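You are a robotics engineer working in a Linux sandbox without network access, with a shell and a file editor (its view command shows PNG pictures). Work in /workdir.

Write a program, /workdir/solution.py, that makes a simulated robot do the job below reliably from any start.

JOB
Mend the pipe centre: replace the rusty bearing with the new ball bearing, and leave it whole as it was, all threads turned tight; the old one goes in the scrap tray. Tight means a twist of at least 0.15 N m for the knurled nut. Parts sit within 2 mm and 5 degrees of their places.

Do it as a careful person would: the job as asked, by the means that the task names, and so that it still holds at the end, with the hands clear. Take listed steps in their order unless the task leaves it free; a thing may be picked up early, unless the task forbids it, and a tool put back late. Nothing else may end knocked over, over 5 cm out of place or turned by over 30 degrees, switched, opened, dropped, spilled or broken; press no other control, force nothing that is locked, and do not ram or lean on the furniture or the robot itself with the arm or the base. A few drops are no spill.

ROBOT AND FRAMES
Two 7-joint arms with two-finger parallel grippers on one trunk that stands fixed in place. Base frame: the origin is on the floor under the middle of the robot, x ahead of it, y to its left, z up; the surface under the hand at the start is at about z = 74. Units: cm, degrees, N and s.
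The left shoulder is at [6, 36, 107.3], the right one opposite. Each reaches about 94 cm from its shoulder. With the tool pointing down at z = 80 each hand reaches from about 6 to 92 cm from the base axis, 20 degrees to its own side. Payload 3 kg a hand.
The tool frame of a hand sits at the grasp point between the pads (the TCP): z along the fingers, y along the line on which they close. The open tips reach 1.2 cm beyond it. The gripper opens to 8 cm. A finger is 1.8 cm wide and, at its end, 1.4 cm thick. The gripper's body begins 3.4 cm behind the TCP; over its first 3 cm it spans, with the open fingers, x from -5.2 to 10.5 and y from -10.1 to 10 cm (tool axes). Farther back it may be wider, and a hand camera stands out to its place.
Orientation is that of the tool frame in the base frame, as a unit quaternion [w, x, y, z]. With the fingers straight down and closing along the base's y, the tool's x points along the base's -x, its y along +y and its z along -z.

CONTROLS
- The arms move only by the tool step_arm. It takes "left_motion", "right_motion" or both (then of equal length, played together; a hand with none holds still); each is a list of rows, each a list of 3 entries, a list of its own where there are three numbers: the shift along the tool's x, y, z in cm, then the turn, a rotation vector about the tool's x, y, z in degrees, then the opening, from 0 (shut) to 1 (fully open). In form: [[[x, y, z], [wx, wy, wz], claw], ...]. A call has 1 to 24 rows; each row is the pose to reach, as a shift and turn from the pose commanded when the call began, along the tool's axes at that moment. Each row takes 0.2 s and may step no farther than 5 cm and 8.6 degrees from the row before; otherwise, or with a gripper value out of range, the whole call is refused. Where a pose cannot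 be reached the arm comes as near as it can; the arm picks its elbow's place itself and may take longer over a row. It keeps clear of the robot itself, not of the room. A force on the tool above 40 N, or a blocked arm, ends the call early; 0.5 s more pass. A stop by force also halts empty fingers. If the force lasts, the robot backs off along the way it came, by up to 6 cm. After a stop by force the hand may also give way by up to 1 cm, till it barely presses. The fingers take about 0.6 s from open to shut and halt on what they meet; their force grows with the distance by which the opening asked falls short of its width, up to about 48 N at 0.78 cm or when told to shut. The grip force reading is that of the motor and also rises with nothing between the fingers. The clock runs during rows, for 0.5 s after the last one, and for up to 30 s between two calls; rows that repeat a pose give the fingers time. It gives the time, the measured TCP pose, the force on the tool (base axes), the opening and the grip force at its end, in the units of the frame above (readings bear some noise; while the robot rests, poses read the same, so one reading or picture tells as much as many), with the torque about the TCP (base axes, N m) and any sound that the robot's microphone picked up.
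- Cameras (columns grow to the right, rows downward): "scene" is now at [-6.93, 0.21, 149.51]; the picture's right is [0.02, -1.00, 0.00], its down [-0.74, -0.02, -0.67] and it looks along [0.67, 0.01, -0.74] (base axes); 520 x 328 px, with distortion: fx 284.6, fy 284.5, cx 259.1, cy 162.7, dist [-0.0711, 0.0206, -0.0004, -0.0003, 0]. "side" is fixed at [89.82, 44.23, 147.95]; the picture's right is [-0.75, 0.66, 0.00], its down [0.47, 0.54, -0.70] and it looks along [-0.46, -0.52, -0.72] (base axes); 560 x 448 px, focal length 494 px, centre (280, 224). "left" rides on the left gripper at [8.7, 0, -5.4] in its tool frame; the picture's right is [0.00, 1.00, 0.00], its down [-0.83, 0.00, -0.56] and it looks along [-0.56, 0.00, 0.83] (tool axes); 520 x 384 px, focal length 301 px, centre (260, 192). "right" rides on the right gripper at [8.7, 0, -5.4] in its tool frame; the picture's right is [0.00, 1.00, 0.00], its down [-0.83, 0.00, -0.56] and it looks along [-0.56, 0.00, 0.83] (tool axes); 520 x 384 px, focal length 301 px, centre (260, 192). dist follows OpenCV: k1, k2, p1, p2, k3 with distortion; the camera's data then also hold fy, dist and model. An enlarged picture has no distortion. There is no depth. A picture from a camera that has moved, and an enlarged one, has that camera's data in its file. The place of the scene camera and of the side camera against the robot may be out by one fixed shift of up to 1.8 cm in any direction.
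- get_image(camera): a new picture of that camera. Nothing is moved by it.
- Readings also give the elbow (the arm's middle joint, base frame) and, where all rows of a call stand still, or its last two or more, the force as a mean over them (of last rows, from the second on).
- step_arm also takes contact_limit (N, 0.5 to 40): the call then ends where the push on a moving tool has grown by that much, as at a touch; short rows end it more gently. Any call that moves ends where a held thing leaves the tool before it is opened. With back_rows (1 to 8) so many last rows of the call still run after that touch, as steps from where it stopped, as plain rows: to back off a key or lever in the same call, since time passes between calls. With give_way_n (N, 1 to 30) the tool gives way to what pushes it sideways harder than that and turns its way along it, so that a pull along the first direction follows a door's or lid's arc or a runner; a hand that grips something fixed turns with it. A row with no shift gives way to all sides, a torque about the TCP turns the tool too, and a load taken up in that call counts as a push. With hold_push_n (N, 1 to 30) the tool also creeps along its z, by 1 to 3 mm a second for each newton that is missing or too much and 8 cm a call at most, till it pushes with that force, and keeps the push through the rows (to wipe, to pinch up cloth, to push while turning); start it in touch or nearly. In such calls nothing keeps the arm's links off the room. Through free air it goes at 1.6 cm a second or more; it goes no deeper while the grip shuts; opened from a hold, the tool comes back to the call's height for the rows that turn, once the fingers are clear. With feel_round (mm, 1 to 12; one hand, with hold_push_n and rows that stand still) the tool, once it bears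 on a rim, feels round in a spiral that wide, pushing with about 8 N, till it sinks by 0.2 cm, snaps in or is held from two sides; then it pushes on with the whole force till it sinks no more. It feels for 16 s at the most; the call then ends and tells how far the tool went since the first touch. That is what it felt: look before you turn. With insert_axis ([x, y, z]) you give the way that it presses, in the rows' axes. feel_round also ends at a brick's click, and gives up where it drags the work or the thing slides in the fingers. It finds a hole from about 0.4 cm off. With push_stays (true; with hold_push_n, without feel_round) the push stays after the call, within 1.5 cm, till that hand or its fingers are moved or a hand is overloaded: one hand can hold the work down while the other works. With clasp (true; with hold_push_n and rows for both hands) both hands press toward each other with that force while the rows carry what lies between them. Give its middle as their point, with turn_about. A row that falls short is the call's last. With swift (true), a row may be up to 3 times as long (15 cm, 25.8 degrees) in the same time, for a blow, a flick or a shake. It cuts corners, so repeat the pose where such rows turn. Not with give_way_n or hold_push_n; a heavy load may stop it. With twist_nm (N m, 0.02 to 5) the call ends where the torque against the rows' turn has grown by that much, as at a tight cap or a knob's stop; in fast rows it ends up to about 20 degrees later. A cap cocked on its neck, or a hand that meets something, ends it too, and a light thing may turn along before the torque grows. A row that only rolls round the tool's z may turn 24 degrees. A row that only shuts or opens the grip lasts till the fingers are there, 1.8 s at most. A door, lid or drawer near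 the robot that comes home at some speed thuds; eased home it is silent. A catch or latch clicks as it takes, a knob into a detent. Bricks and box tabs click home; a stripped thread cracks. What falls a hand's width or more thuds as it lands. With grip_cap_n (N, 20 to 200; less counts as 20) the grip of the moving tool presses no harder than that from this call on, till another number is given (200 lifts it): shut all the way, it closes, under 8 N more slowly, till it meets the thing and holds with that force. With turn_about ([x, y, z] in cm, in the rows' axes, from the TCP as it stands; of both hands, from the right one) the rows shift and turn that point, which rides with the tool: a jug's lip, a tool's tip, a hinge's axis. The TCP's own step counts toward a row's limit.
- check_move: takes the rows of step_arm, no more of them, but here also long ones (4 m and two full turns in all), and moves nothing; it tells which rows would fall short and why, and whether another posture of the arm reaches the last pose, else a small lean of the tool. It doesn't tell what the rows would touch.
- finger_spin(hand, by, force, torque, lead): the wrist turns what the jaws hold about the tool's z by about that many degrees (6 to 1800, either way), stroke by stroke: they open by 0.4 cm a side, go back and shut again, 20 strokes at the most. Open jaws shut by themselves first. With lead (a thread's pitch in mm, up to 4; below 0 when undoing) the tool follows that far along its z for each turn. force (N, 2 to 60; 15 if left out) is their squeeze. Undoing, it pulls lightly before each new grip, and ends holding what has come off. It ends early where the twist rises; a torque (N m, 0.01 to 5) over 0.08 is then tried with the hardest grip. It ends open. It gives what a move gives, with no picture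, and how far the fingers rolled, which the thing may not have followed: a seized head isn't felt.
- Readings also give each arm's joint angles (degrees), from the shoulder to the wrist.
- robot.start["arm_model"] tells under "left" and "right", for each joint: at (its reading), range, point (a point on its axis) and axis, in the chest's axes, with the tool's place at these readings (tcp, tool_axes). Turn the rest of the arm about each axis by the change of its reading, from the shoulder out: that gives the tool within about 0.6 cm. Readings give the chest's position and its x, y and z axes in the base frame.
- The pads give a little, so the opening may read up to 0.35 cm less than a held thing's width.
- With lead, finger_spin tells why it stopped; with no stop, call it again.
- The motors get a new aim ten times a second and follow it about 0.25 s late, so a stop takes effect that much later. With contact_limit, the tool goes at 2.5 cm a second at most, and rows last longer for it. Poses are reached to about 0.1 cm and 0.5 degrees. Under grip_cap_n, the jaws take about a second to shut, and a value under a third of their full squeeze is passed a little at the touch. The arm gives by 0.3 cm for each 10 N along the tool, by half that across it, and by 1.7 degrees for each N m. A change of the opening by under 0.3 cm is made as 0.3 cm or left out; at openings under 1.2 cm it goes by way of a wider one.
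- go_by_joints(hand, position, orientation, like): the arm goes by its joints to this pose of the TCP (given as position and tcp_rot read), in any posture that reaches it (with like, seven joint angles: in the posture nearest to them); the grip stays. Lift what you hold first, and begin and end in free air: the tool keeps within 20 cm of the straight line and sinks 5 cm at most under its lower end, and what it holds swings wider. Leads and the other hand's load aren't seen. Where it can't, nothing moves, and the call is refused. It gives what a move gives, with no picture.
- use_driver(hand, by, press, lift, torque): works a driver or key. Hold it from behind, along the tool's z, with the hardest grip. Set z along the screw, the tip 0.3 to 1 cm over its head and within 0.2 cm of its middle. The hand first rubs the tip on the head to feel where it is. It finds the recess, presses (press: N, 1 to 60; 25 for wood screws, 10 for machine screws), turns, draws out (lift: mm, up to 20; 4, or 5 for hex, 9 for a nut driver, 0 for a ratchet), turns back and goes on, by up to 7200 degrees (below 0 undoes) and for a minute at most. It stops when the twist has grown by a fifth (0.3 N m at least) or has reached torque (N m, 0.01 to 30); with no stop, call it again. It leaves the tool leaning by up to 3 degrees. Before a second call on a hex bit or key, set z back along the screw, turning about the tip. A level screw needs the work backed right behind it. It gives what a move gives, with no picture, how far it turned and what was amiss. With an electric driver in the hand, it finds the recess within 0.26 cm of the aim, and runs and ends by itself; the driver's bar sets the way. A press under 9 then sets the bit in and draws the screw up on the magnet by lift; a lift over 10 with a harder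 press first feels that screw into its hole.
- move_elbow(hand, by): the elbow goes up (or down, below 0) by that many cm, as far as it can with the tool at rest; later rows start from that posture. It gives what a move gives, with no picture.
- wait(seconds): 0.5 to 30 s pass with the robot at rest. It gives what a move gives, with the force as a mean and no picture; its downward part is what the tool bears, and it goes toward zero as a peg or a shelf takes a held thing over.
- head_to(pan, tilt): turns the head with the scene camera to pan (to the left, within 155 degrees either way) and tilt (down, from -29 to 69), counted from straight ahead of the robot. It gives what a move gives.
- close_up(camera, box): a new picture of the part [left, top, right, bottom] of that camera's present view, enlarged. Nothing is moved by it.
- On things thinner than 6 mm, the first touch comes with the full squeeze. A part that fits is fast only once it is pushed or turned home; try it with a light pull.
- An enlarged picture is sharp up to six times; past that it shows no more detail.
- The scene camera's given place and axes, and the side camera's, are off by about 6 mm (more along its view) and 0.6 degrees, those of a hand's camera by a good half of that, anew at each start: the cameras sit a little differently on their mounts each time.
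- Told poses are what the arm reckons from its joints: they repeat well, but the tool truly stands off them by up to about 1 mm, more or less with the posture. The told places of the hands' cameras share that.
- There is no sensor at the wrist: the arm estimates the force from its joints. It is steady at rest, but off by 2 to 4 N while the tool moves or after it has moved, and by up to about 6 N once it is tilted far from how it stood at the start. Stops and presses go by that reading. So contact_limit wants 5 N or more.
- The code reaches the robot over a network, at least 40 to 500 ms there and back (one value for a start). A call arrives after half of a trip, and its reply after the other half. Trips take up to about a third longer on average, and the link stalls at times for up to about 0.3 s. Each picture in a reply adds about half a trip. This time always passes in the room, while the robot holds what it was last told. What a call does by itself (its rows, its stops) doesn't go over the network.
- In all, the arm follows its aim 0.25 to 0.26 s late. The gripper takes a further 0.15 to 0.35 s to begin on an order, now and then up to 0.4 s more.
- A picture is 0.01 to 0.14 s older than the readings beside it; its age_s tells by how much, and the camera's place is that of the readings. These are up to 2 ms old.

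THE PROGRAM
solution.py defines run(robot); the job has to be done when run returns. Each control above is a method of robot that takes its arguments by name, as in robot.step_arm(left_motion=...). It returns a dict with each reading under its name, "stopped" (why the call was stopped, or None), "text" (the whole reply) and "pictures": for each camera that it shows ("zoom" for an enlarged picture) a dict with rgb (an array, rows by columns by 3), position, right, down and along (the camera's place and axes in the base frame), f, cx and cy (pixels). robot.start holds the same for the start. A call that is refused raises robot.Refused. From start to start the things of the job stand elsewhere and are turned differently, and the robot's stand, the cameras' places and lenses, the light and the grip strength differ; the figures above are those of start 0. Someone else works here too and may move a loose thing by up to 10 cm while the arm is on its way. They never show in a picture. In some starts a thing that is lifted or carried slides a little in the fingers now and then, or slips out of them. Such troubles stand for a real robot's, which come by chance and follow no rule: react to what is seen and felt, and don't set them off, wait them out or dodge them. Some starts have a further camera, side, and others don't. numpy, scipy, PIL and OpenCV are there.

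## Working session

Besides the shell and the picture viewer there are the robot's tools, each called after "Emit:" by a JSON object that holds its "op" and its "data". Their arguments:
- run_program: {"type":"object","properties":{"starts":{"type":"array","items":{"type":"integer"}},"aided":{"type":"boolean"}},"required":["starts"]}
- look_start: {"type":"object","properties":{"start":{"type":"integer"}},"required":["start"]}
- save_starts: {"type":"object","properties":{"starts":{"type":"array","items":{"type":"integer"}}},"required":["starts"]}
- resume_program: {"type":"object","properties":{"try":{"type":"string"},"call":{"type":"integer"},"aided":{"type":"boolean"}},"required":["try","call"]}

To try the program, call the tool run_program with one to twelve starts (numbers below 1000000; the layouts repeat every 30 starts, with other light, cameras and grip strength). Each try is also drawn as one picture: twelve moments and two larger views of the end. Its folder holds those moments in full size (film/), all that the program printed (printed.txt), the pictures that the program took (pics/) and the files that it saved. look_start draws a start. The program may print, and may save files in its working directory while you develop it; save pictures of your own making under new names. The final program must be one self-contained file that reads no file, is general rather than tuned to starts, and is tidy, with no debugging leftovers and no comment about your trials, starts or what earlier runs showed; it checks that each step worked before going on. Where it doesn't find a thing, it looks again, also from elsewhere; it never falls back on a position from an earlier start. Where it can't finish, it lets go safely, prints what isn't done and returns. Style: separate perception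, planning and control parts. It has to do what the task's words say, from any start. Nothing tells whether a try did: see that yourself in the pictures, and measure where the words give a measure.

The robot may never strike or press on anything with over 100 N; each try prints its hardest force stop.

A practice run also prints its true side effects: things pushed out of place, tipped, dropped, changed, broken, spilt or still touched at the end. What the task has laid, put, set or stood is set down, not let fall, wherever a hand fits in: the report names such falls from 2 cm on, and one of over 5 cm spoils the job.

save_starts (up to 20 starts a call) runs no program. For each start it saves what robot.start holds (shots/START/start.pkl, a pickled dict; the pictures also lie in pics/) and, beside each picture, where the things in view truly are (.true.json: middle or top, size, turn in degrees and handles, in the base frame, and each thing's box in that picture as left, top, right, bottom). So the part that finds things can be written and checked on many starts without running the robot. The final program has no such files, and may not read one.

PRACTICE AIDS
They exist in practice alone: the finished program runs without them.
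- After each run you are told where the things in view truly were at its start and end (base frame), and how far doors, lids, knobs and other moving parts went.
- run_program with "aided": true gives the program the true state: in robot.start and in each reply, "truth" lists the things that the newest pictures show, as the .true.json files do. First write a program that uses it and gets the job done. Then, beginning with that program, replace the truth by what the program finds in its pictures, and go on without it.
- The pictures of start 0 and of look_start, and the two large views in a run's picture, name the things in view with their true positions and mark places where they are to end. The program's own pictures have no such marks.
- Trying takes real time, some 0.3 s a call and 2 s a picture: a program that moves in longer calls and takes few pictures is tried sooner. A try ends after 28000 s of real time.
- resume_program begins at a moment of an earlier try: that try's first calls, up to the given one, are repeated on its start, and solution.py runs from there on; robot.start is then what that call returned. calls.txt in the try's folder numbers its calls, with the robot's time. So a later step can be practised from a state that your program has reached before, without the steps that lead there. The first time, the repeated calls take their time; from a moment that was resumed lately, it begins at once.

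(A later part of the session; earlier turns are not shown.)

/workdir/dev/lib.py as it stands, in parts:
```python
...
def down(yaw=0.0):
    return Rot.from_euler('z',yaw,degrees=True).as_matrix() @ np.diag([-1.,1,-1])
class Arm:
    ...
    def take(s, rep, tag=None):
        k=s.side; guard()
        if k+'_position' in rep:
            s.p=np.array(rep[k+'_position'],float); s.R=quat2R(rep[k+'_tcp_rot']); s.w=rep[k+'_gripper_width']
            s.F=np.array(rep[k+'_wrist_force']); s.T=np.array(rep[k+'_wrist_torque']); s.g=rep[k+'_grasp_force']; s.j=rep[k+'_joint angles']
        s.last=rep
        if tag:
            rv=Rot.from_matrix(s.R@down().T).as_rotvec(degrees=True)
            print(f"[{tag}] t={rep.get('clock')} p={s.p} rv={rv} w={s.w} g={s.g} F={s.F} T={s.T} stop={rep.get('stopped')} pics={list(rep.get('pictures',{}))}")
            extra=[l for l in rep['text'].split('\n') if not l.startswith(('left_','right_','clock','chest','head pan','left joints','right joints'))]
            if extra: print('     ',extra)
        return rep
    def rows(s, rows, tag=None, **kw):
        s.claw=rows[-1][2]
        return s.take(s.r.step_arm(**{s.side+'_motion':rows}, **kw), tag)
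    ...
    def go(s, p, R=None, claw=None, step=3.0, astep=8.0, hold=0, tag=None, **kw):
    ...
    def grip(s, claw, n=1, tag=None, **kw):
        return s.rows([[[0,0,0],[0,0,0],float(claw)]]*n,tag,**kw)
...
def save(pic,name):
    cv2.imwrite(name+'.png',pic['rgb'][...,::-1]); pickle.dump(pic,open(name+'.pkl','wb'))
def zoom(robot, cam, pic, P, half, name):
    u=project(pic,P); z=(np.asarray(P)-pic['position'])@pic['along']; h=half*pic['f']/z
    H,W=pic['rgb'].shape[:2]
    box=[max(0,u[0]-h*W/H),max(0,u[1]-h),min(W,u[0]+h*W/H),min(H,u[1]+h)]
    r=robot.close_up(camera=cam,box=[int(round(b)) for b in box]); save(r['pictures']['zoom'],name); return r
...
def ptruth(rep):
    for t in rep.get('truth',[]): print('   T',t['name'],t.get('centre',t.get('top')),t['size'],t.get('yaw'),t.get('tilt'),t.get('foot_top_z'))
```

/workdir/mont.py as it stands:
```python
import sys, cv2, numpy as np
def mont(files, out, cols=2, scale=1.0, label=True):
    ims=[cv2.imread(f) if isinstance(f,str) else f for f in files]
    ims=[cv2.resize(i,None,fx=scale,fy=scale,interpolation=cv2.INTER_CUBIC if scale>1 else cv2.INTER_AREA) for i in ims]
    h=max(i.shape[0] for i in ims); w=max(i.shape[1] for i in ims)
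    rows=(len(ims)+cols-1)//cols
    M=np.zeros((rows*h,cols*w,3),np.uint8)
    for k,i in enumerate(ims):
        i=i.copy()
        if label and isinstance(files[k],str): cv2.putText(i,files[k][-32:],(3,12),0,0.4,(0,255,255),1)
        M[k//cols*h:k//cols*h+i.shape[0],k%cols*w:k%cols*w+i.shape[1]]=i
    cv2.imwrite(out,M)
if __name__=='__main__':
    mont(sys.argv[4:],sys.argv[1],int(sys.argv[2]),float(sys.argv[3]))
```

View /tmp/m.png

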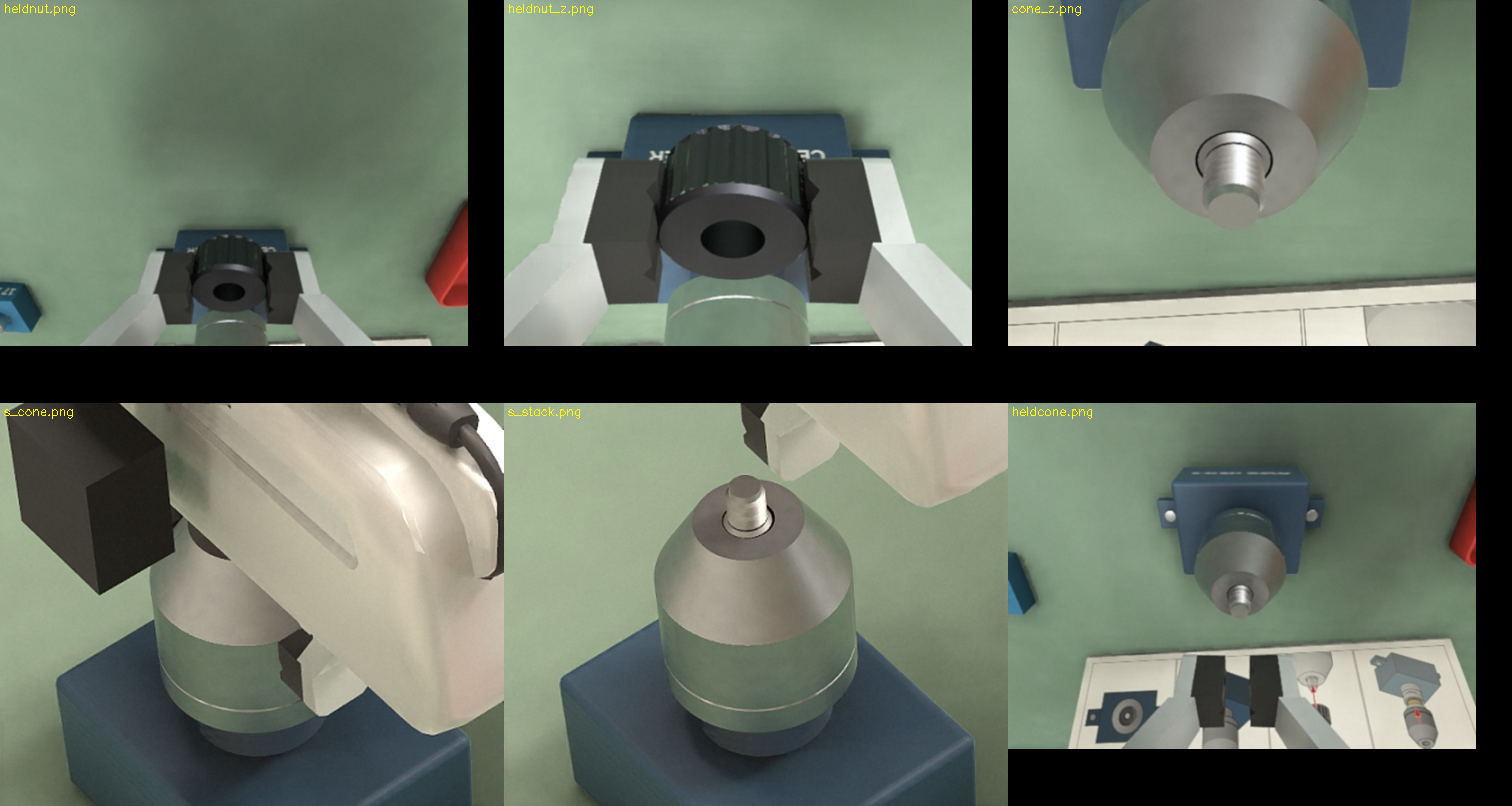

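```bash
cd /workdir; cat > dev/e3.py <<'EOF'
def look(robot,a,c,name,half=3):
    r=robot.get_image(camera=a.side); pic=r['pictures'][a.side]; save(pic,name); 
    r=zoom(robot,a.side,pic,c,half,name+'_z'); ptruth(r)
def run(robot):
    c=np.array([57,-5,86.3])
    a=Arm(robot,'right'); l=Arm(robot,'left'); a.claw=1
    side=robot.get_image(camera='side')['pictures']['side']
    a.go([57,-5,83.55],down(),step=1,tag='at cone')
    for i in range(3): a.go([57,-5,83.55],down(),step=1,tag='at cone')
    a.grip(0,tag='shut',grip_cap_n=200)
    a.take(robot.wait(seconds=0.5),'wait')
    for i in range(6): a.rows([[[0,0,-0.1],[0,0,0],0],[[0,0,-0.2],[0,0,0],0]],tag='lift')
    for i in range(4): a.rows([[[0,0,-0.25*(j+1)],[0,0,0],0] for j in range(4)],tag='lift')
    a.go(a.p+[0,0,4],step=1,tag='lift')
    ptruth(zoom(robot,'side',side,[57,-5,83],5,'s_stack'))
    look(robot,a,a.p,'heldcone',4)
    a.go([45,-15,92],down(),tag='over')
    a.go([45,-15,78],down(),tag='low')
    a.go([45,-15,76.5],down(),step=0.2,contact_limit=6,tag='touch')
    a.grip(1,tag='open')
    a.go([45,-15,92],down(),claw=1,tag='up')
    a.go([57,-5,90],down(),tag='over stack')
    look(robot,a,[57,-5,83],'stack',4)
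    ptruth(zoom(robot,'scene',robot.get_image(camera='scene')['pictures']['scene'],[57,-5,83],5,'sc_stack'))
EOF
cat dev/lib.py dev/e3.py > solution.py
```

```text
(no output)
```

Emit:
{"op": "resume_program", "data": {"try": "005_start0", "call": 26, "aided": true}}

```text
start 0: the program ran to its end; ended at 285 s after 31 calls; force stops 0; side effects: none; picture: runs/006_start0/film.png
truly, at the start (base frame, cm): ball bearing middle [63.5, -29.0, 76.5], turned -91.0 degrees; cone head middle [57.0, -5.0, 82.8], turned -90.0 degrees; knurled nut middle [57.0, -5.0, 86.3], turned -90.0 degrees; scrap top [55.0, 20.0, 74.4], turned -87.0 degrees; scrap tray middle [55.0, 20.0, 75.4], turned -87.0 degrees; bearing carton middle [63.5, -29.0, 75.0], turned -97.0 degrees
truly, at the end (base frame, cm): ball bearing middle [57.0, -5.0, 80.9], turned -90.0 degrees; spacer sleeve middle [57.0, -5.0, 82.0], turned -90.0 degrees; ball bearing middle [63.5, -29.0, 76.5], turned -91.0 degrees; cone head middle [45.0, -15.1, 76.7], turned -90.0 degrees; knurled nut middle [45.0, -4.9, 74.7], turned -105.0 degrees; rusty bearing middle [57.0, -5.0, 83.1], turned -90.0 degrees; scrap top [55.0, 20.0, 74.4], turned -87.0 degrees; leaflet middle [82.9, -1.8, 87.3], turned -86.0 degrees; bearing carton middle [63.5, -29.0, 75.0], turned -97.0 degrees; scrap tray middle [55.0, 20.0, 75.4], turned -87.0 degrees
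T=[-0.01 -0.01  0.02] stop=None pics=[]
[low] t=274.5 p=[ 45.   -15.04  78.01] rv=[ 0.   -0.23  0.  ] w=4.99 g=47.9 F=[ 0.9  1.4 -4.6] T=[-0.22  0.08  0.04] stop=None pics=[]
[touch] t=276.6 p=[ 45.05 -15.06  77.37] rv=[-0.11 -0.23  0.  ] w=4.99 g=47.8 F=[ 0.1 -1.5 -2.2] T=[-0.01 -0.06 -0.06] stop=stopped in row 6 (right hand): the force on the tool changed by as much as was asked; the commanded pose now lies on the row's line, as far along as the tool got pics=[]
      ["stopped in row 6 (right hand): the force on the tool changed by as much as was asked; the commanded pose now lies on the row's line, as far along as the tool got"]
[open] t=278.1 p=[ 45.06 -15.05  77.37] rv=[-0.11 -0.23  0.  ] w=7.97 g=0.0 F=[ 0.2 -1.   0.3] T=[ 0.03 -0.02 -0.02] stop=None pics=[]
[up] t=280.1 p=[ 44.98 -14.98  92.06] rv=[0.   0.   0.46] w=7.97 g=0.1 F=[ 0.3  0.3 -2.6] T=[-0.01  0.05  0.02] stop=None pics=[]
[over stack] t=282.3 p=[57.08 -5.03 89.88] rv=[-0.11  0.23 -0.11] w=7.97 g=0.1 F=[ 0.6 -0.5 -2.1] T=[ 0.1   0.14 -0.09] stop=None pics=[]
   T ball bearing [57.0, -5.0, 80.9] [3.5, 3.5, 1.0] -90.0 0 [80.4, 81.4]
   T spacer sleeve [57.0, -5.0, 82.0] [2.4, 2.4, 1.2] -90.0 0 [81.4, 82.6]
   T ball bearing [63.5, -29.0, 76.5] [3.5, 3.5, 1.0] -91.0 0 [76.0, 77.0]
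   T cone head [45.0, -15.1, 76.7] [5.0, 5.0, 5.3] -90.0 0 [74.0, 79.3]
   T knurled nut [45.0, -4.9, 74.7] [2.6, 2.6, 1.4] -105.0 0 [74.0, 75.4]
   T rusty bearing [57.0, -5.0, 83.1] [3.5, 3.5, 1.0] -90.0 0 [82.6, 83.6]
   T scrap [55.0, 20.0, 74.4] [13.4, 10.4] -87.0 None None
   T leaflet [82.9, -1.8, 87.3] [42.0, 19.3, 26.5] -86.0 0 [74.0, 100.5]
   T bearing carton [63.5, -29.0, 75.0] [6.0, 6.0, 2.0] -97.0 0 [74.0, 76.0]
   T scrap tray [55.0, 20.0, 75.4] [14.0, 11.0, 2.8] -87.0 0 [74.0, 76.8]
   T ball bearing [57.0, -5.0, 80.9] [3.5, 3.5, 1.0] -90.0 0 [80.4, 81.4]
   T spacer sleeve [57.0, -5.0, 82.0] [2.4, 2.4, 1.2] -90.0 0 [81.4, 82.6]
   T ball bearing [63.5, -29.0, 76.5] [3.5, 3.5, 1.0] -91.0 0 [76.0, 77.0]
   T cone head [45.0, -15.1, 76.7] [5.0, 5.0, 5.3] -90.0 0 [74.0, 79.3]
   T knurled nut [45.0, -4.9, 74.7] [2.6, 2.6, 1.4] -105.0 0 [74.0, 75.4]
   T rusty bearing [57.0, -5.0, 83.1] [3.5, 3.5, 1.0] -90.0 0 [82.6, 83.6]
   T scrap [55.0, 20.0, 74.4] [13.4, 10.4] -87.0 None None
   T leaflet [82.9, -1.8, 87.3] [42.0, 19.3, 26.5] -86.0 0 [74.0, 100.5]
   T bearing carton [63.5, -29.0, 75.0] [6.0, 6.0, 2.0] -97.0 0 [74.0, 76.0]
   T scrap tray [55.0, 20.0, 75.4] [14.0, 11.0, 2.8] -87.0 0 [74.0, 76.8]
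```

```bash
cd /workdir/runs/006_start0; grep -v '^   T' printed.txt | cut -c1-200;  python3 ../../mont.py /tmp/m.png 3 0.95 s_stack.png heldcone.png heldcone_z.png stack.png stack_z.png sc_stack.png
```

```text
[at cone] t=243.7 p=[57.02 -4.96 83.54] rv=[-0.11 -0.11 -0.11] w=7.97 g=0.1 F=[ 0.   1.5 -0.2] T=[-0.06 -0.3  -0.02] stop=None pics=[]
[at cone] t=244.9 p=[57.03 -4.97 83.55] rv=[-0.11 -0.11 -0.11] w=7.97 g=0.1 F=[-0.2  1.3 -0.5] T=[-0.05 -0.32 -0.02] stop=None pics=[]
[at cone] t=246.0 p=[56.91 -5.08 83.57] rv=[ 0.34 -0.11  0.34] w=7.97 g=0.1 F=[ 0.1  1.  -1. ] T=[-0.01 -0.05  0.1 ] stop=None pics=[]
[at cone] t=247.2 p=[57.01 -4.96 83.54] rv=[-0.11  0.34 -0.11] w=7.97 g=0.0 F=[-0.2  1.  -1.3] T=[ 0.01 -0.06 -0.15] stop=None pics=[]
[shut] t=249.3 p=[57.02 -4.97 83.56] rv=[-0.23  0.34 -0.11] w=4.99 g=48.2 F=[0.  0.7 1.9] T=[-0.02  0.02 -0.13] stop=None pics=[]
[wait] t=250.8 p=[57.02 -4.97 83.56] rv=[-0.23  0.34 -0.11] w=4.99 g=47.6 F=[0.2 0.7 1.6] T=[-0.01  0.04 -0.13] stop=None pics=[]
[lift] t=252.1 p=[57.01 -4.98 83.57] rv=[-0.23  0.46 -0.11] w=4.99 g=48.1 F=[ 0.6  1.1 -3. ] T=[-0.03 -0.01 -0.14] stop=None pics=[]
[lift] t=253.5 p=[56.98 -4.99 83.77] rv=[-0.11  0.46 -0.11] w=4.99 g=47.6 F=[ 0.2  2.1 -5.5] T=[-0.15  0.   -0.17] stop=None pics=[]
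[lift] t=254.8 p=[56.98 -4.99 84.02] rv=[-0.11  0.46 -0.11] w=4.99 g=48.4 F=[ 0.5  1.  -6.7] T=[-0.22  0.06 -0.08] stop=None pics=[]
[lift] t=256.2 p=[56.99 -5.01 84.17] rv=[-0.11  0.46 -0.11] w=4.99 g=48.1 F=[-0.7  1.  -6.7] T=[-0.28 -0.11  0.05] stop=None pics=[]
[lift] t=257.6 p=[56.99 -5.   84.35] rv=[-0.11  0.46 -0.11] w=4.99 g=48.4 F=[-0.8  0.2 -6.2] T=[-0.06 -0.28 -0.09] stop=None pics=[]
[lift] t=259.0 p=[56.98 -5.   84.77] rv=[-0.11  0.34 -0.11] w=4.99 g=47.8 F=[-0.9  0.8 -4.4] T=[-0.16 -0.07 -0.07] stop=None pics=[]
[lift] t=260.8 p=[57.05 -5.03 85.68] rv=[-0.11  0.34 -0.11] w=4.99 g=47.4 F=[ 0.2  1.3 -6. ] T=[ 0.   -0.1  -0.08] stop=None pics=[]
[lift] t=262.6 p=[57.06 -4.95 86.69] rv=[-0.11  0.34 -0.11] w=4.99 g=48.3 F=[ 0.9  1.5 -4.9] T=[-0.2  -0.14 -0.15] stop=None pics=[]
[lift] t=264.4 p=[57.04 -4.98 87.69] rv=[-0.11  0.34 -0.11] w=4.99 g=47.4 F=[-0.3  0.1 -5. ] T=[-0.24 -0.03 -0.09] stop=None pics=[]
[lift] t=266.1 p=[57.04 -4.98 88.66] rv=[-0.11  0.34 -0.11] w=4.99 g=47.8 F=[ 0.   0.6 -4.5] T=[-0.04 -0.07  0.03] stop=None pics=[]
[lift] t=268.1 p=[57.04 -5.02 92.68] rv=[-0.11  0.34 -0.11] w=4.99 g=48.2 F=[ 0.2  0.5 -6.2] T=[-0.2   0.    0.11] stop=None pics=[]
[over] t=272.5 p=[ 45.06 -14.96  92.02] rv=[ 0.11  0.11 -0.11] w=4.99 g=47.8 F=[ 0.4  1.5 -3.9] T=[-0.01 -0.01  0.02] stop=None pics=[]
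[low] t=274.5 p=[ 45.   -15.04  78.01] rv=[ 0.   -0.23  0.  ] w=4.99 g=47.9 F=[ 0.9  1.4 -4.6] T=[-0.22  0.08  0.04] stop=None pics=[]
[touch] t=276.6 p=[ 45.05 -15.06  77.37] rv=[-0.11 -0.23  0.  ] w=4.99 g=47.8 F=[ 0.1 -1.5 -2.2] T=[-0.01 -0.06 -0.06] stop=stopped in row 6 (right hand): the force on the tool changed by as much as w
      ["stopped in row 6 (right hand): the force on the tool changed by as much as was asked; the commanded pose now lies on the row's line, as far along as the tool got"]
[open] t=278.1 p=[ 45.06 -15.05  77.37] rv=[-0.11 -0.23  0.  ] w=7.97 g=0.0 F=[ 0.2 -1.   0.3] T=[ 0.03 -0.02 -0.02] stop=None pics=[]
[up] t=280.1 p=[ 44.98 -14.98  92.06] rv=[0.   0.   0.46] w=7.97 g=0.1 F=[ 0.3  0.3 -2.6] T=[-0.01  0.05  0.02] stop=None pics=[]
[over stack] t=282.3 p=[57.08 -5.03 89.88] rv=[-0.11  0.23 -0.11] w=7.97 g=0.1 F=[ 0.6 -0.5 -2.1] T=[ 0.1   0.14 -0.09] stop=None pics=[]
```

View /tmp/m.png

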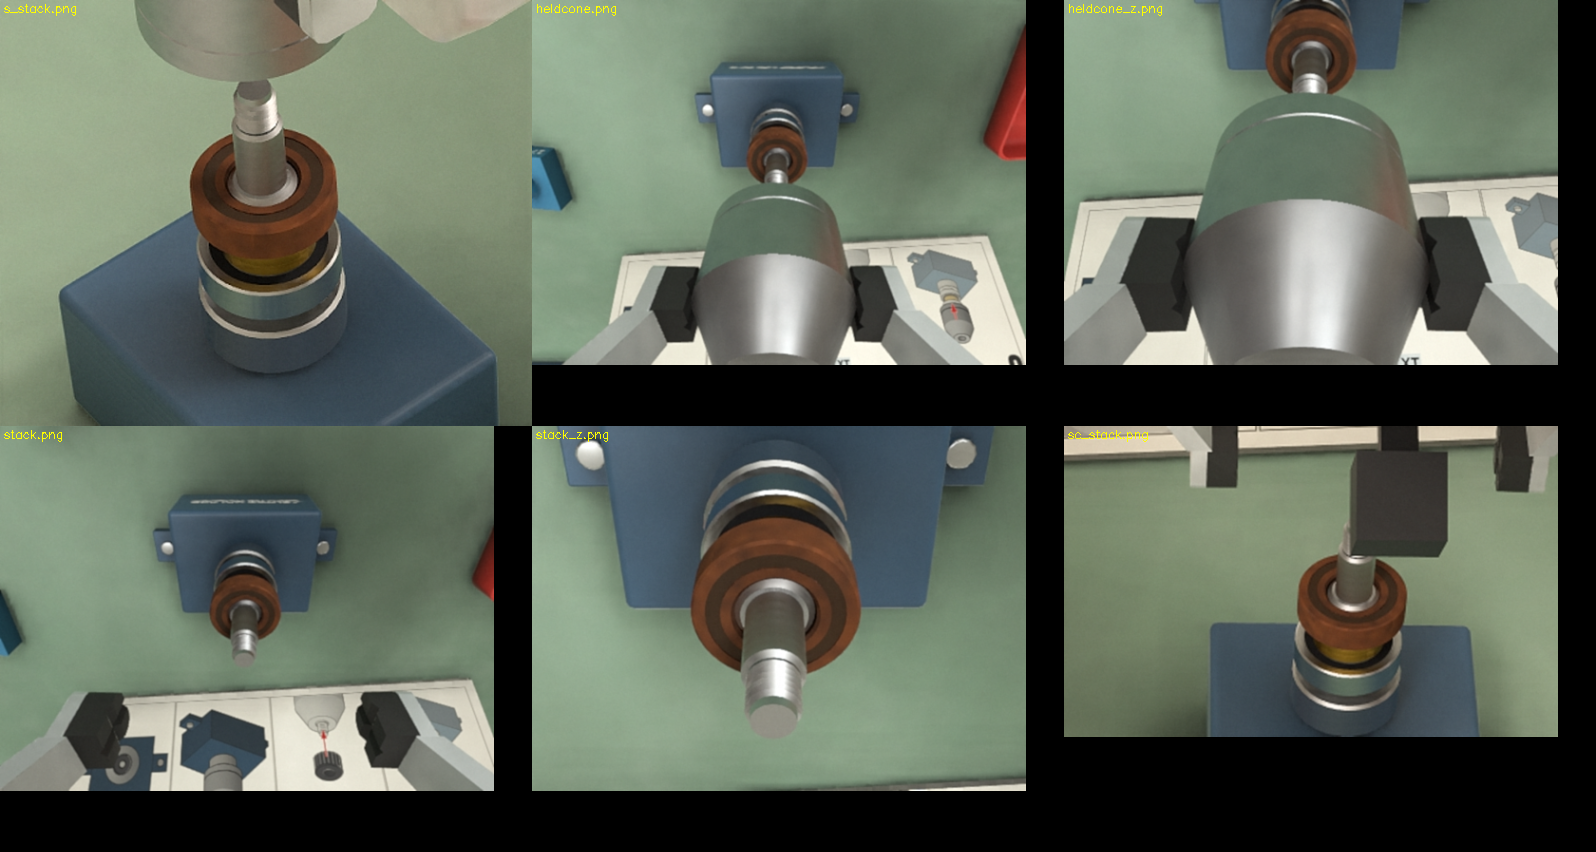

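```bash
cd /workdir; python3 - <<'EOF'
s=open('dev/lib.py').read()
s+='''
def look(robot,a,c,name,half=3,names=None):
    r=robot.get_image(camera=a.side); pic=r['pictures'][a.side]; save(pic,name); 
    r=zoom(robot,a.side,pic,c,half,name+'_z'); ptruth(r,names)
def ptruth(rep,names=None):
    for t in rep.get('truth',[]):
        if any(n in t['name'] for n in (names or ['ing','cone','nut'])) and 'carton' not in t['name']: print('   T',t['name'],t.get('centre',t.get('top')),t.get('yaw'),t.get('tilt'),t.get('foot_top_z'))
def vert(a,dz,step=0.3,tag=None,**kw):
    d=a.R.T@np.array([0,0,dz]); n=int(np.ceil(abs(dz)/step))
    return a.rows([[(d*(i+1)/n).tolist(),[0,0,0],a.claw] for i in range(n)],tag,**kw)
'''
s=s.replace("""stop={rep.get('stopped')} pics={list(rep.get('pictures',{}))}")""","""")""")
open('dev/lib.py','w').write(s)
EOF
cat > dev/e4.py <<'EOF'
def run(robot):
    a=Arm(robot,'right'); l=Arm(robot,'left'); a.claw=1
    side=robot.get_image(camera='side')['pictures']['side']
    a.go([57,-5,83.6],down(),claw=0.7,step=1,tag='at rusty')
    a.grip(0,tag='shut',grip_cap_n=200)
    for i in range(5): vert(a,0.3,0.1,'lift')
    vert(a,4,0.5,'lift')
    ptruth(zoom(robot,'side',side,[57,-5,83],5,'s_stack'))
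    look(robot,a,a.p,'heldrusty',3)
    a.go([55,20,90],down(),tag='over')
    a.go([55,20,76.6],down(),tag='low')
    vert(a,-1.5,0.1,'touch',contact_limit=6)
    a.grip(0.7,tag='open')
    a.go([55,20,92],down(),claw=0.7,tag='up')
    look(robot,a,[55,20,75],'tray',8)
    a.go([57,-5,92],down(),tag='over stack')
    look(robot,a,[57,-5,84],'bare',3.5)
    a.go([63.5,-29,92],down(),tag='over new')
    a.go([63.5,-29,81],down(),tag='over new')
    look(robot,a,[63.5,-29,77],'new',3)
    a.go([63.5,-29,77.35],down(),step=1,tag='at new')
    a.grip(0,tag='shut')
    vert(a,12,1,'lift')
    a.go([57,-5,89],down(),tag='over stack')
    look(robot,a,a.p,'heldnew',3)
    a.go([57.15,-5,85.5],down(),step=0.5,tag='onto')
    vert(a,-1.6,0.1,'touch',contact_limit=6)
    ptruth(zoom(robot,'side',side,[57,-5,83],5,'s_1'))
    r=a.grip(0,n=3,tag='feel',hold_push_n=10,feel_round=4)
    ptruth(zoom(robot,'side',side,[57,-5,83],5,'s_2'))
    a.grip(0.7,tag='open')
    vert(a,6.5,1,'lift')
    look(robot,a,[57,-5,83.6],'newon',3)
EOF
cat dev/lib.py dev/e4.py > solution.py; tail -3 runs/006_start0/calls.txt
```

```text
55 283.5 s close_up
56 284.2 s get_image
57 285.0 s close_up
```

Emit:
{"op": "resume_program", "data": {"try": "006_start0", "call": 53, "aided": true}}

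```text
start 0: the program ran to its end; ended at 356 s after 41 calls; force stops 0; side effects: none; picture: runs/007_start0/film.png
truly, at the start (base frame, cm): ball bearing middle [63.5, -29.0, 76.5], turned -91.0 degrees; cone head middle [57.0, -5.0, 82.8], turned -90.0 degrees; knurled nut middle [57.0, -5.0, 86.3], turned -90.0 degrees; scrap top [55.0, 20.0, 74.4], turned -87.0 degrees; scrap tray middle [55.0, 20.0, 75.4], turned -87.0 degrees; bearing carton middle [63.5, -29.0, 75.0], turned -97.0 degrees
truly, at the end (base frame, cm): ball bearing middle [57.0, -5.0, 80.9], turned -90.0 degrees; ball bearing middle [56.9, -5.3, 84.1], turned -103.0 degrees; cone head middle [45.0, -15.1, 76.7], turned -90.0 degrees; knurled nut middle [45.0, -4.9, 74.7], turned -105.0 degrees; rusty bearing middle [57.0, -5.0, 83.1], turned -90.0 degrees; scrap top [55.1, 19.7, 74.4], turned -87.0 degrees; leaflet middle [82.9, -1.8, 87.3], turned -86.0 degrees; bearing carton middle [63.5, -29.0, 75.0], turned -97.0 degrees; scrap tray middle [55.1, 19.7, 75.4], turned -87.0 degrees
  0.2 -0.1] T=[-0.01 -0.12  0.  ] 
[shut] t=328.4 p=[ 63.49 -28.95  77.37] rv=[0.34 0.11 0.23] w=3.38 g=48.2 F=[-0.6  0.9  0.1] T=[-0.13 -0.17 -0.04] 
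[lift] t=331.8 p=[ 63.48 -28.93  89.32] rv=[0.34 0.23 0.23] w=3.35 g=45.7 F=[ 0.8  0.4 -1.5] T=[-0.05  0.07  0.03] 
[over stack] t=334.6 p=[57.08 -5.05 88.93] rv=[-0.11 -0.34 -0.11] w=3.35 g=45.8 F=[ 1.  -0.6 -1.3] T=[ 0.07 -0.1   0.08] 
   T ball bearing [57.0, -5.0, 80.9] -90.0 0 [80.4, 81.4]
   T ball bearing [57.1, -5.0, 88.0] -99.0 0 [87.5, 88.5]
   T cone head [45.0, -15.1, 76.7] -90.0 0 [74.0, 79.3]
   T knurled nut [45.0, -4.9, 74.7] -105.0 0 [74.0, 75.4]
   T rusty bearing [57.0, -5.0, 83.1] -90.0 0 [82.6, 83.6]
[onto] t=338.5 p=[57.2  -4.92 85.52] rv=[-0.11  0.23  0.  ] w=3.35 g=45.6 F=[ 0.  -0.6 -0.7] T=[-0.06 -0.16  0.11] 
[touch] t=341.4 p=[57.16 -4.98 84.97] rv=[-0.11  0.23  0.  ] w=3.35 g=45.8 F=[ 0.9 -0.4 -0.3] T=[-0.1   0.02  0.07] 
      ["stopped in row 10 (right hand): the force on the tool changed by as much as was asked; the commanded pose now lies on the row's line, as far along as the tool got"]
   T ball bearing [57.0, -5.0, 80.9] -90.0 0 [80.4, 81.4]
   T ball bearing [57.2, -5.0, 84.1] -99.0 0 [83.6, 84.6]
   T cone head [45.0, -15.1, 76.7] -90.0 0 [74.0, 79.3]
   T knurled nut [45.0, -4.9, 74.7] -105.0 0 [74.0, 75.4]
   T rusty bearing [57.0, -5.0, 83.1] -90.0 0 [82.6, 83.6]
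[feel] t=349.9 p=[57.02 -5.27 84.99] rv=[ 0.46 -0.34  0.  ] w=3.31 g=44.2 F=[1.6 1.9 1.2] T=[-0.2   0.03 -0.21] 
      ['the right tool went since the first touch: [-0.18, -0.32, -0.01]', 'stopped in row 3 (right hand): it sank and bears again, or is held from two sides; the commanded pose is now the measured one']
   T ball bearing [57.0, -5.0, 80.9] -90.0 0 [80.4, 81.4]
   T ball bearing [56.9, -5.3, 84.1] -103.0 0 [83.6, 84.6]
   T cone head [45.0, -15.1, 76.7] -90.0 0 [74.0, 79.3]
   T knurled nut [45.0, -4.9, 74.7] -105.0 0 [74.0, 75.4]
   T rusty bearing [57.0, -5.0, 83.1] -90.0 0 [82.6, 83.6]
[open] t=352.3 p=[57.01 -5.28 84.98] rv=[ 0.46 -0.34  0.  ] w=5.62 g=0.0 F=[ 0.8  0.7 -0.1] T=[-0.2   0.01 -0.21] 
[lift] t=354.7 p=[56.94 -5.28 91.47] rv=[ 0.34 -0.46  0.  ] w=5.62 g=0.1 F=[ 0.9  1.3 -1.8] T=[-0.13  0.03  0.2 ] 
   T ball bearing [57.0, -5.0, 80.9] -90.0 0 [80.4, 81.4]
   T ball bearing [56.9, -5.3, 84.1] -103.0 0 [83.6, 84.6]
   T cone head [45.0, -15.1, 76.7] -90.0 0 [74.0, 79.3]
   T knurled nut [45.0, -4.9, 74.7] -105.0 0 [74.0, 75.4]
   T rusty bearing [57.0, -5.0, 83.1] -90.0 0 [82.6, 83.6]
```

```bash
cd /workdir/runs/007_start0; head -40 printed.txt | cut -c1-200;  python3 ../../mont.py /tmp/m.png 3 0.95 s_stack.png heldrusty_z.png tray.png new_z.png heldnew_z.png s_2.png; cat calls.txt | tail -42 | tr '\n' ';'
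```

```text
[at rusty] t=285.4 p=[57.01 -5.08 83.64] rv=[ 0.    0.   -0.11] w=5.58 g=0.0 F=[ 0.4  2.1 -0.6] T=[-0.21 -0.02  0.07] 
[shut] t=287.5 p=[57.01 -5.05 83.64] rv=[ 0.    0.   -0.11] w=3.38 g=48.1 F=[ 1.1  0.9 -0.9] T=[-0.08 -0.02  0.12] 
[lift] t=289.1 p=[57.   -5.02 83.92] rv=[ 0.    0.   -0.11] w=3.38 g=48.2 F=[ 0.4  1.7 -0.8] T=[-0.15  0.18  0.18] 
[lift] t=290.7 p=[57.02 -5.02 84.26] rv=[ 0.    0.   -0.11] w=3.38 g=47.7 F=[-0.8  1.5 -1.7] T=[-0.09 -0.08 -0.13] 
[lift] t=292.3 p=[57.02 -5.01 84.49] rv=[ 0.    0.   -0.11] w=3.38 g=48.1 F=[-1.5  2.2 -2.4] T=[-0.23 -0.25  0.13] 
[lift] t=293.9 p=[57.02 -5.02 84.79] rv=[ 0.    0.   -0.11] w=3.38 g=47.5 F=[-1.6  2.4 -0.9] T=[-0.24 -0.26  0.04] 
[lift] t=295.5 p=[57.02 -5.04 85.12] rv=[ 0.    0.   -0.11] w=3.38 g=47.5 F=[ 1.2 -0.1 -1.3] T=[-0.08 -0.06 -0.03] 
[lift] t=298.3 p=[56.99 -5.04 89.1 ] rv=[ 0.    0.   -0.11] w=2.39 g=0.1 F=[ 1.1  0.5 -1.2] T=[-0.19 -0.21 -0.08] 
      ['stopped in row 8 (right hand): the held thing left the tool; the commanded pose is now the measured one']
   T ball bearing [57.0, -5.0, 80.9] -90.0 0 [80.4, 81.4]
   T ball bearing [63.5, -29.0, 76.5] -91.0 0 [76.0, 77.0]
   T cone head [45.0, -15.1, 76.7] -90.0 0 [74.0, 79.3]
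   T knurled nut [45.0, -4.9, 74.7] -105.0 0 [74.0, 75.4]
   T rusty bearing [57.0, -5.0, 83.1] -90.0 0 [82.6, 83.6]
   T ball bearing [57.0, -5.0, 80.9] -90.0 0 [80.4, 81.4]
   T ball bearing [63.5, -29.0, 76.5] -91.0 0 [76.0, 77.0]
   T cone head [45.0, -15.1, 76.7] -90.0 0 [74.0, 79.3]
   T knurled nut [45.0, -4.9, 74.7] -105.0 0 [74.0, 75.4]
   T rusty bearing [57.0, -5.0, 83.1] -90.0 0 [82.6, 83.6]
[over] t=303.2 p=[55.   19.98 90.06] rv=[-0.23  0.   -0.11] w=0.0 g=36.6 F=[ 0.2  0.2 -1. ] T=[-0.15 -0.16  0.05] 
[low] t=305.2 p=[55.01 20.12 76.64] rv=[0. 0. 0.] w=0.0 g=36.9 F=[ 0.2 -0.4 -0.7] T=[-0.01 -0.08  0.  ] 
[touch] t=309.0 p=[55.01 20.1  75.62] rv=[ 0.    0.   -0.11] w=0.0 g=36.6 F=[-0.8  0.1 -0.6] T=[-0.14 -0.22  0.27] 
      ["stopped in row 14 (right hand): the force on the tool changed by as much as was asked; the commanded pose now lies on the row's line, as far along as the tool got"]
[open] t=310.6 p=[55.   20.12 75.62] rv=[ 0.    0.   -0.11] w=5.56 g=0.0 F=[-0.3  0.6 -0.8] T=[-0.18 -0.17  0.21] 
[up] t=312.8 p=[54.94 19.86 91.97] rv=[ 0.11 -0.11  0.46] w=5.56 g=0.1 F=[ 1.4 -0.1 -2.3] T=[0.08 0.16 0.02] 
   T ball bearing [57.0, -5.0, 80.9] -90.0 0 [80.4, 81.4]
   T ball bearing [63.5, -29.0, 76.5] -91.0 0 [76.0, 77.0]
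   T cone head [45.0, -15.1, 76.7] -90.0 0 [74.0, 79.3]
   T knurled nut [45.0, -4.9, 74.7] -105.0 0 [74.0, 75.4]
   T rusty bearing [57.0, -5.0, 83.1] -90.0 0 [82.6, 83.6]
[over stack] t=317.1 p=[56.91 -4.98 91.97] rv=[0.34 0.23 0.11] w=5.56 g=0.1 F=[ 0.2  0.8 -0.2] T=[0.05 0.06 0.04] 
   T ball bearing [57.0, -5.0, 80.9] -90.0 0 [80.4, 81.4]
   T ball bearing [63.5, -29.0, 76.5] -91.0 0 [76.0, 77.0]
   T cone head [45.0, -15.1, 76.7] -90.0 0 [74.0, 79.3]
   T knurled nut [45.0, -4.9, 74.7] -105.0 0 [74.0, 75.4]
   T rusty bearing [57.0, -5.0, 83.1] -90.0 0 [82.6, 83.6]
[over new] t=321.2 p=[ 63.41 -29.05  92.12] rv=[-0.11  0.23 -0.11] w=5.56 g=0.0 F=[-0.1  0.   0. ] T=[-0.01 -0.04  0.15] 
[over new] t=323.1 p=[ 63.58 -29.01  80.97] rv=[-0.23 -0.46 -0.23] w=5.56 g=0.0 F=[-0.1  0.5 -1.4] T=[-0.11 -0.16 -0.02] 
   T ball bearing [57.0, -5.0, 80.9] -90.0 0 [80.4, 81.4]
   T ball bearing [63.5, -29.0, 76.5] -91.0 0 [76.0, 77.0]
53 282.3 s step_arm;54 282.8 s get_image;55 285.4 s step_arm;56 287.5 s step_arm;57 289.1 s step_arm;58 290.7 s step_arm;59 292.3 s step_arm;60 293.9 s step_arm;61 295.5 s step_arm;62 298.3 s step_arm;63 298.8 s close_up;64 299.5 s get_image;65 300.2 s close_up;66 303.2 s step_arm;67 305.2 s step_arm;68 309.0 s step_arm;69 310.6 s step_arm;70 312.8 s step_arm;71 313.3 s get_image;72 314.0 s close_up;73 317.1 s step_arm;74 317.6 s get_image;75 318.2 s close_up;76 321.2 s step_arm;77 323.1 s step_arm;78 323.5 s get_image;79 324.3 s close_up;80 326.4 s step_arm;81 328.4 s step_arm;82 331.8 s step_arm;83 334.6 s step_arm;84 335.1 s get_image;85 335.8 s close_up;86 338.5 s step_arm;87 341.4 s step_arm;88 341.9 s close_up;89 349.9 s step_arm;90 350.4 s close_up;91 352.3 s step_arm;92 354.7 s step_arm;93 355.1 s get_image;94 355.9 s close_up;
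```

View /tmp/m.png

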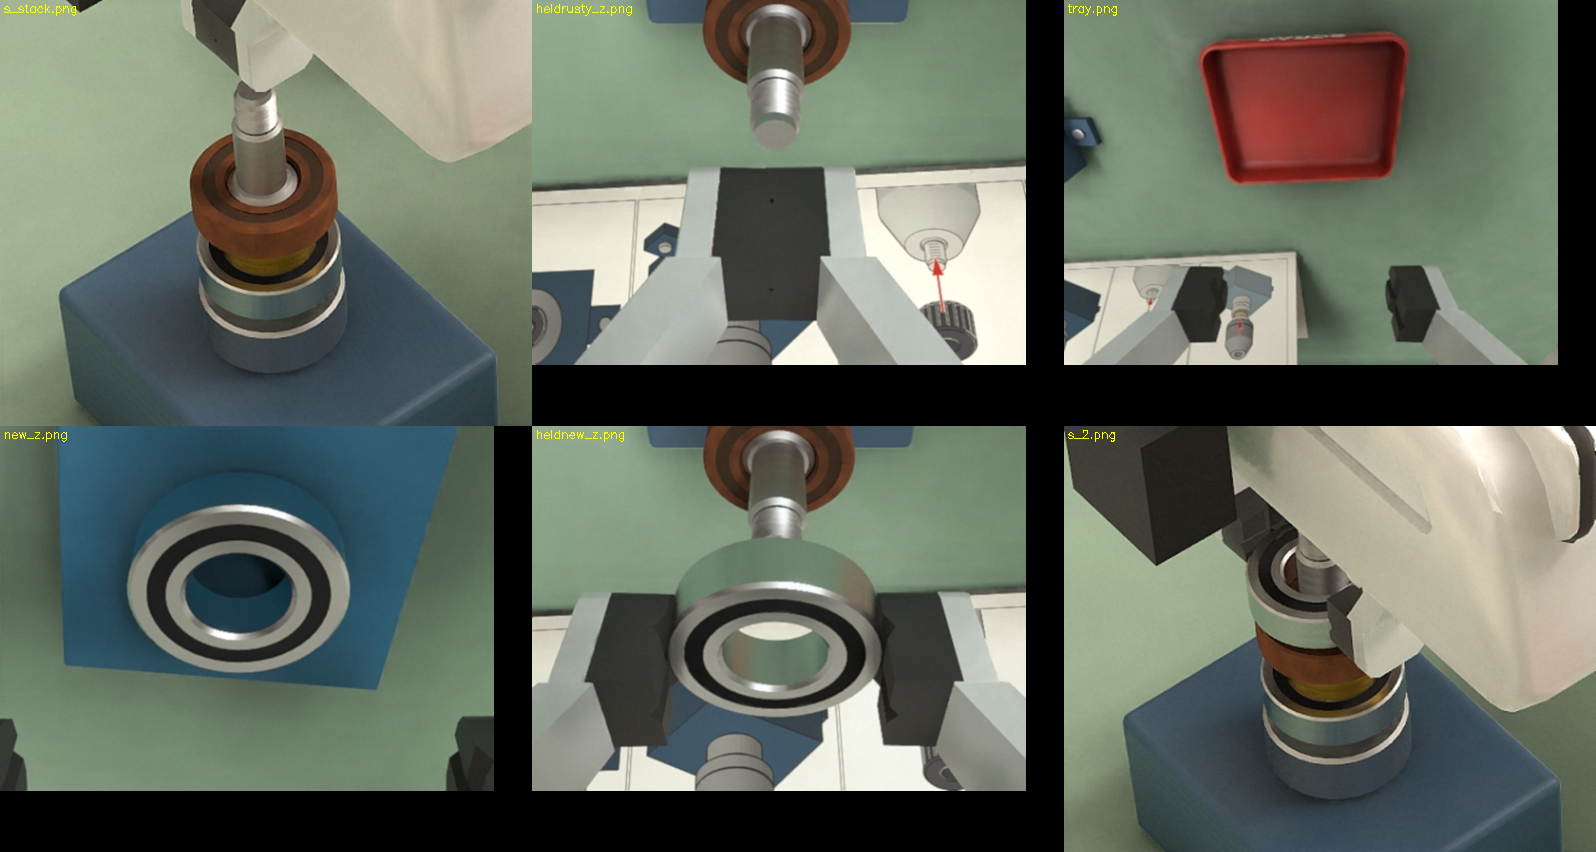

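```bash
cd /workdir; cat > dev/e5.py <<'EOF'
def run(robot):
    a=Arm(robot,'right'); l=Arm(robot,'left'); a.claw=1
    side=robot.get_image(camera='side')['pictures']['side']
    for k in range(3):
        a.grip(0.7)
        a.go([57,-5,83.6],down(),claw=0.7,step=1,tag='at rusty')
        a.grip(0,tag='shut',grip_cap_n=200)
        vert(a,1.5,0.2,'lift')
        r=vert(a,4,0.5,'lift')
        if not r['stopped']: break
    ptruth(zoom(robot,'side',side,[57,-5,83],5,'s_stack'))
    look(robot,a,a.p,'heldrusty',3)
    a.go([55,20,90],down(),tag='over')
    a.go([55,20,76.6],down(),tag='low')
    vert(a,-1.5,0.1,'touch',contact_limit=6)
    a.grip(0.6,tag='open')
    vert(a,15,1.5,'up')
    look(robot,a,[55,20,75],'tray',8)
    a.go([57,-5,92],down(),tag='over stack')
    look(robot,a,[57,-5,84],'bare',3.5)
    a.go([63.5,-29,92],down(),tag='over new')
    a.go([63.8,-29,81],down(),tag='over new')
    look(robot,a,[63.5,-29,77],'new',3)
    a.go([63.8,-29,77.35],down(),step=1,tag='at new')
    a.grip(0,tag='shut')
    look(robot,a,a.p,'heldnew0',3)
    vert(a,12,1,'lift')
    a.go([57,-5,89],down(),tag='over stack')
    look(robot,a,a.p,'heldnew',3)
    a.go([57.15,-5,85.5],down(),step=0.5,tag='onto')
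    vert(a,-1.6,0.1,'touch',contact_limit=6)
    ptruth(zoom(robot,'side',side,[57,-5,83],5,'s_1'))
    r=a.grip(0,n=3,tag='feel',hold_push_n=10,feel_round=4)
    ptruth(zoom(robot,'side',side,[57,-5,83],5,'s_2'))
    a.grip(0.7,tag='open')
    vert(a,6.5,1,'lift')
    look(robot,a,[57,-5,83.6],'newon',3)
    a.go([45,-15,90],down(),claw=1,tag='over cone')
    a.go([45,-15.1,84],down(),claw=1,tag='over cone')
    look(robot,a,[45,-15,78],'conet',4)
    a.go([45,-15.1,77.4],down(),step=1,tag='at cone')
    a.grip(0,tag='shut')
    vert(a,14,1,'lift')
    a.go([57,-5,91.4],down(),tag='over stack')
    look(robot,a,a.p+[0,0,-1],'heldcone',4)
    a.go([57.1,-5,87.6],down(),step=0.5,tag='onto')
    vert(a,-4.4,0.2,'touch',contact_limit=6)
    ptruth(zoom(robot,'side',side,[57,-5,83],5,'s_3'))
EOF
cat dev/lib.py dev/e5.py > solution.py
```

```text
(no output)
```

Emit:
{"op": "resume_program", "data": {"try": "007_start0", "call": 65, "aided": true}}

```text
start 0: the program ran to its end; ended at 398 s after 53 calls; force stops 0; side effects: pc head is still touched; picture: runs/008_start0/film.png
truly, at the start (base frame, cm): ball bearing middle [63.5, -29.0, 76.5], turned -91.0 degrees; cone head middle [57.0, -5.0, 82.8], turned -90.0 degrees; knurled nut middle [57.0, -5.0, 86.3], turned -90.0 degrees; scrap top [55.0, 20.0, 74.4], turned -87.0 degrees; scrap tray middle [55.0, 20.0, 75.4], turned -87.0 degrees; bearing carton middle [63.5, -29.0, 75.0], turned -97.0 degrees
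truly, at the end (base frame, cm): ball bearing middle [57.0, -5.0, 80.9], turned -90.0 degrees; spacer sleeve middle [57.0, -5.0, 82.0], turned -89.0 degrees; ball bearing middle [57.0, -5.0, 83.1], turned -103.0 degrees; cone head middle [57.0, -5.0, 82.9], turned -85.0 degrees; knurled nut middle [45.0, -4.9, 74.7], turned -105.0 degrees; rusty bearing middle [55.0, 20.2, 74.9], turned -90.0 degrees; scrap top [55.0, 20.0, 74.4], turned -87.0 degrees; leaflet middle [82.9, -1.8, 87.3], turned -86.0 degrees; bearing carton middle [63.5, -29.0, 75.0], turned -97.0 degrees; scrap tray middle [55.0, 20.0, 75.4], turned -87.0 degrees
368.4 p=[57.37 -5.   83.96] rv=[0.   0.46 0.11] w=5.62 g=0.2 F=[-0.2 -1.2 -0.6] T=[ 0.08 -0.12  0.08] 
[lift] t=370.8 p=[57.38 -4.95 90.36] rv=[0.   0.46 0.11] w=5.62 g=0.0 F=[-1.   1.  -2.7] T=[-0.22 -0.25 -0.11] 
   T ball bearing [57.0, -5.0, 80.9] -90.0 0 [80.4, 81.4]
   T ball bearing [57.0, -5.0, 83.1] -103.0 0 [82.6, 83.6]
   T cone head [45.0, -15.1, 76.7] -90.0 0 [74.0, 79.3]
   T knurled nut [45.0, -4.9, 74.7] -105.0 0 [74.0, 75.4]
   T rusty bearing [55.0, 20.2, 74.9] -90.0 0 [74.4, 75.4]
[over cone] t=374.4 p=[ 45.   -15.07  90.09] rv=[0.11 0.   0.11] w=7.99 g=0.0 F=[ 2.1  0.9 -1.4] T=[-0.04  0.31  0.06] 
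[over cone] t=376.0 p=[ 45.05 -15.09  83.97] rv=[0.   0.11 0.11] w=7.99 g=0.0 F=[ 0.7  0.9 -0.8] T=[-0.13  0.13  0.02] 
   T ball bearing [57.0, -5.0, 80.9] -90.0 0 [80.4, 81.4]
   T ball bearing [57.0, -5.0, 83.1] -103.0 0 [82.6, 83.6]
   T cone head [45.0, -15.1, 76.7] -90.0 0 [74.0, 79.3]
   T knurled nut [45.0, -4.9, 74.7] -105.0 0 [74.0, 75.4]
   T rusty bearing [55.0, 20.2, 74.9] -90.0 0 [74.4, 75.4]
[at cone] t=379.8 p=[ 45.01 -15.06  77.39] rv=[ 0.    0.11 -0.34] w=7.99 g=0.0 F=[ 0.2 -0.2 -0.8] T=[ 0.18 -0.02 -0.09] 
[shut] t=382.0 p=[ 45.   -15.06  77.43] rv=[-0.23  0.   -0.34] w=4.99 g=48.7 F=[ 0.2  0.7 -0.8] T=[ 0.02  0.   -0.1 ] 
[lift] t=385.7 p=[ 44.95 -15.06  91.39] rv=[-0.11  0.   -0.34] w=4.99 g=48.2 F=[ 0.8  1.7 -5. ] T=[-0.24 -0.08 -0.15] 
[over stack] t=387.9 p=[57.01 -5.01 91.44] rv=[-0.34 -0.23  0.23] w=4.99 g=48.1 F=[ 0.3 -1.  -4.3] T=[ 0.13 -0.06 -0.06] 
   T ball bearing [57.0, -5.0, 80.9] -90.0 0 [80.4, 81.4]
   T ball bearing [57.0, -5.0, 83.1] -103.0 0 [82.6, 83.6]
   T cone head [57.0, -5.1, 90.7] -90.0 0 [88.0, 93.3]
   T knurled nut [45.0, -4.9, 74.7] -105.0 0 [74.0, 75.4]
   T rusty bearing [55.0, 20.2, 74.9] -90.0 0 [74.4, 75.4]
[onto] t=392.0 p=[57.08 -5.05 87.62] rv=[ 0.23 -0.11  0.11] w=4.99 g=47.7 F=[ 0.   1.2 -4.2] T=[-0.06 -0.05  0.09] 
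[touch] t=397.6 p=[57.04 -5.03 83.64] rv=[ 0.23 -0.34  0.11] w=4.97 g=46.9 F=[-0.6  0.9 -3.1] T=[-0.21 -0.17  0.03] 
      ["stopped in row 22 (right hand): the force on the tool changed by as much as was asked; the commanded pose now lies on the row's line, as far along as the tool got"]
   T ball bearing [57.0, -5.0, 80.9] -90.0 0 [80.4, 81.4]
   T ball bearing [57.0, -5.0, 83.1] -103.0 0 [82.6, 83.6]
   T cone head [57.0, -5.0, 82.9] -85.0 0 [80.2, 85.5]
   T knurled nut [45.0, -4.9, 74.7] -105.0 0 [74.0, 75.4]
   T rusty bearing [55.0, 20.2, 74.9] -90.0 0 [74.4, 75.4]
```

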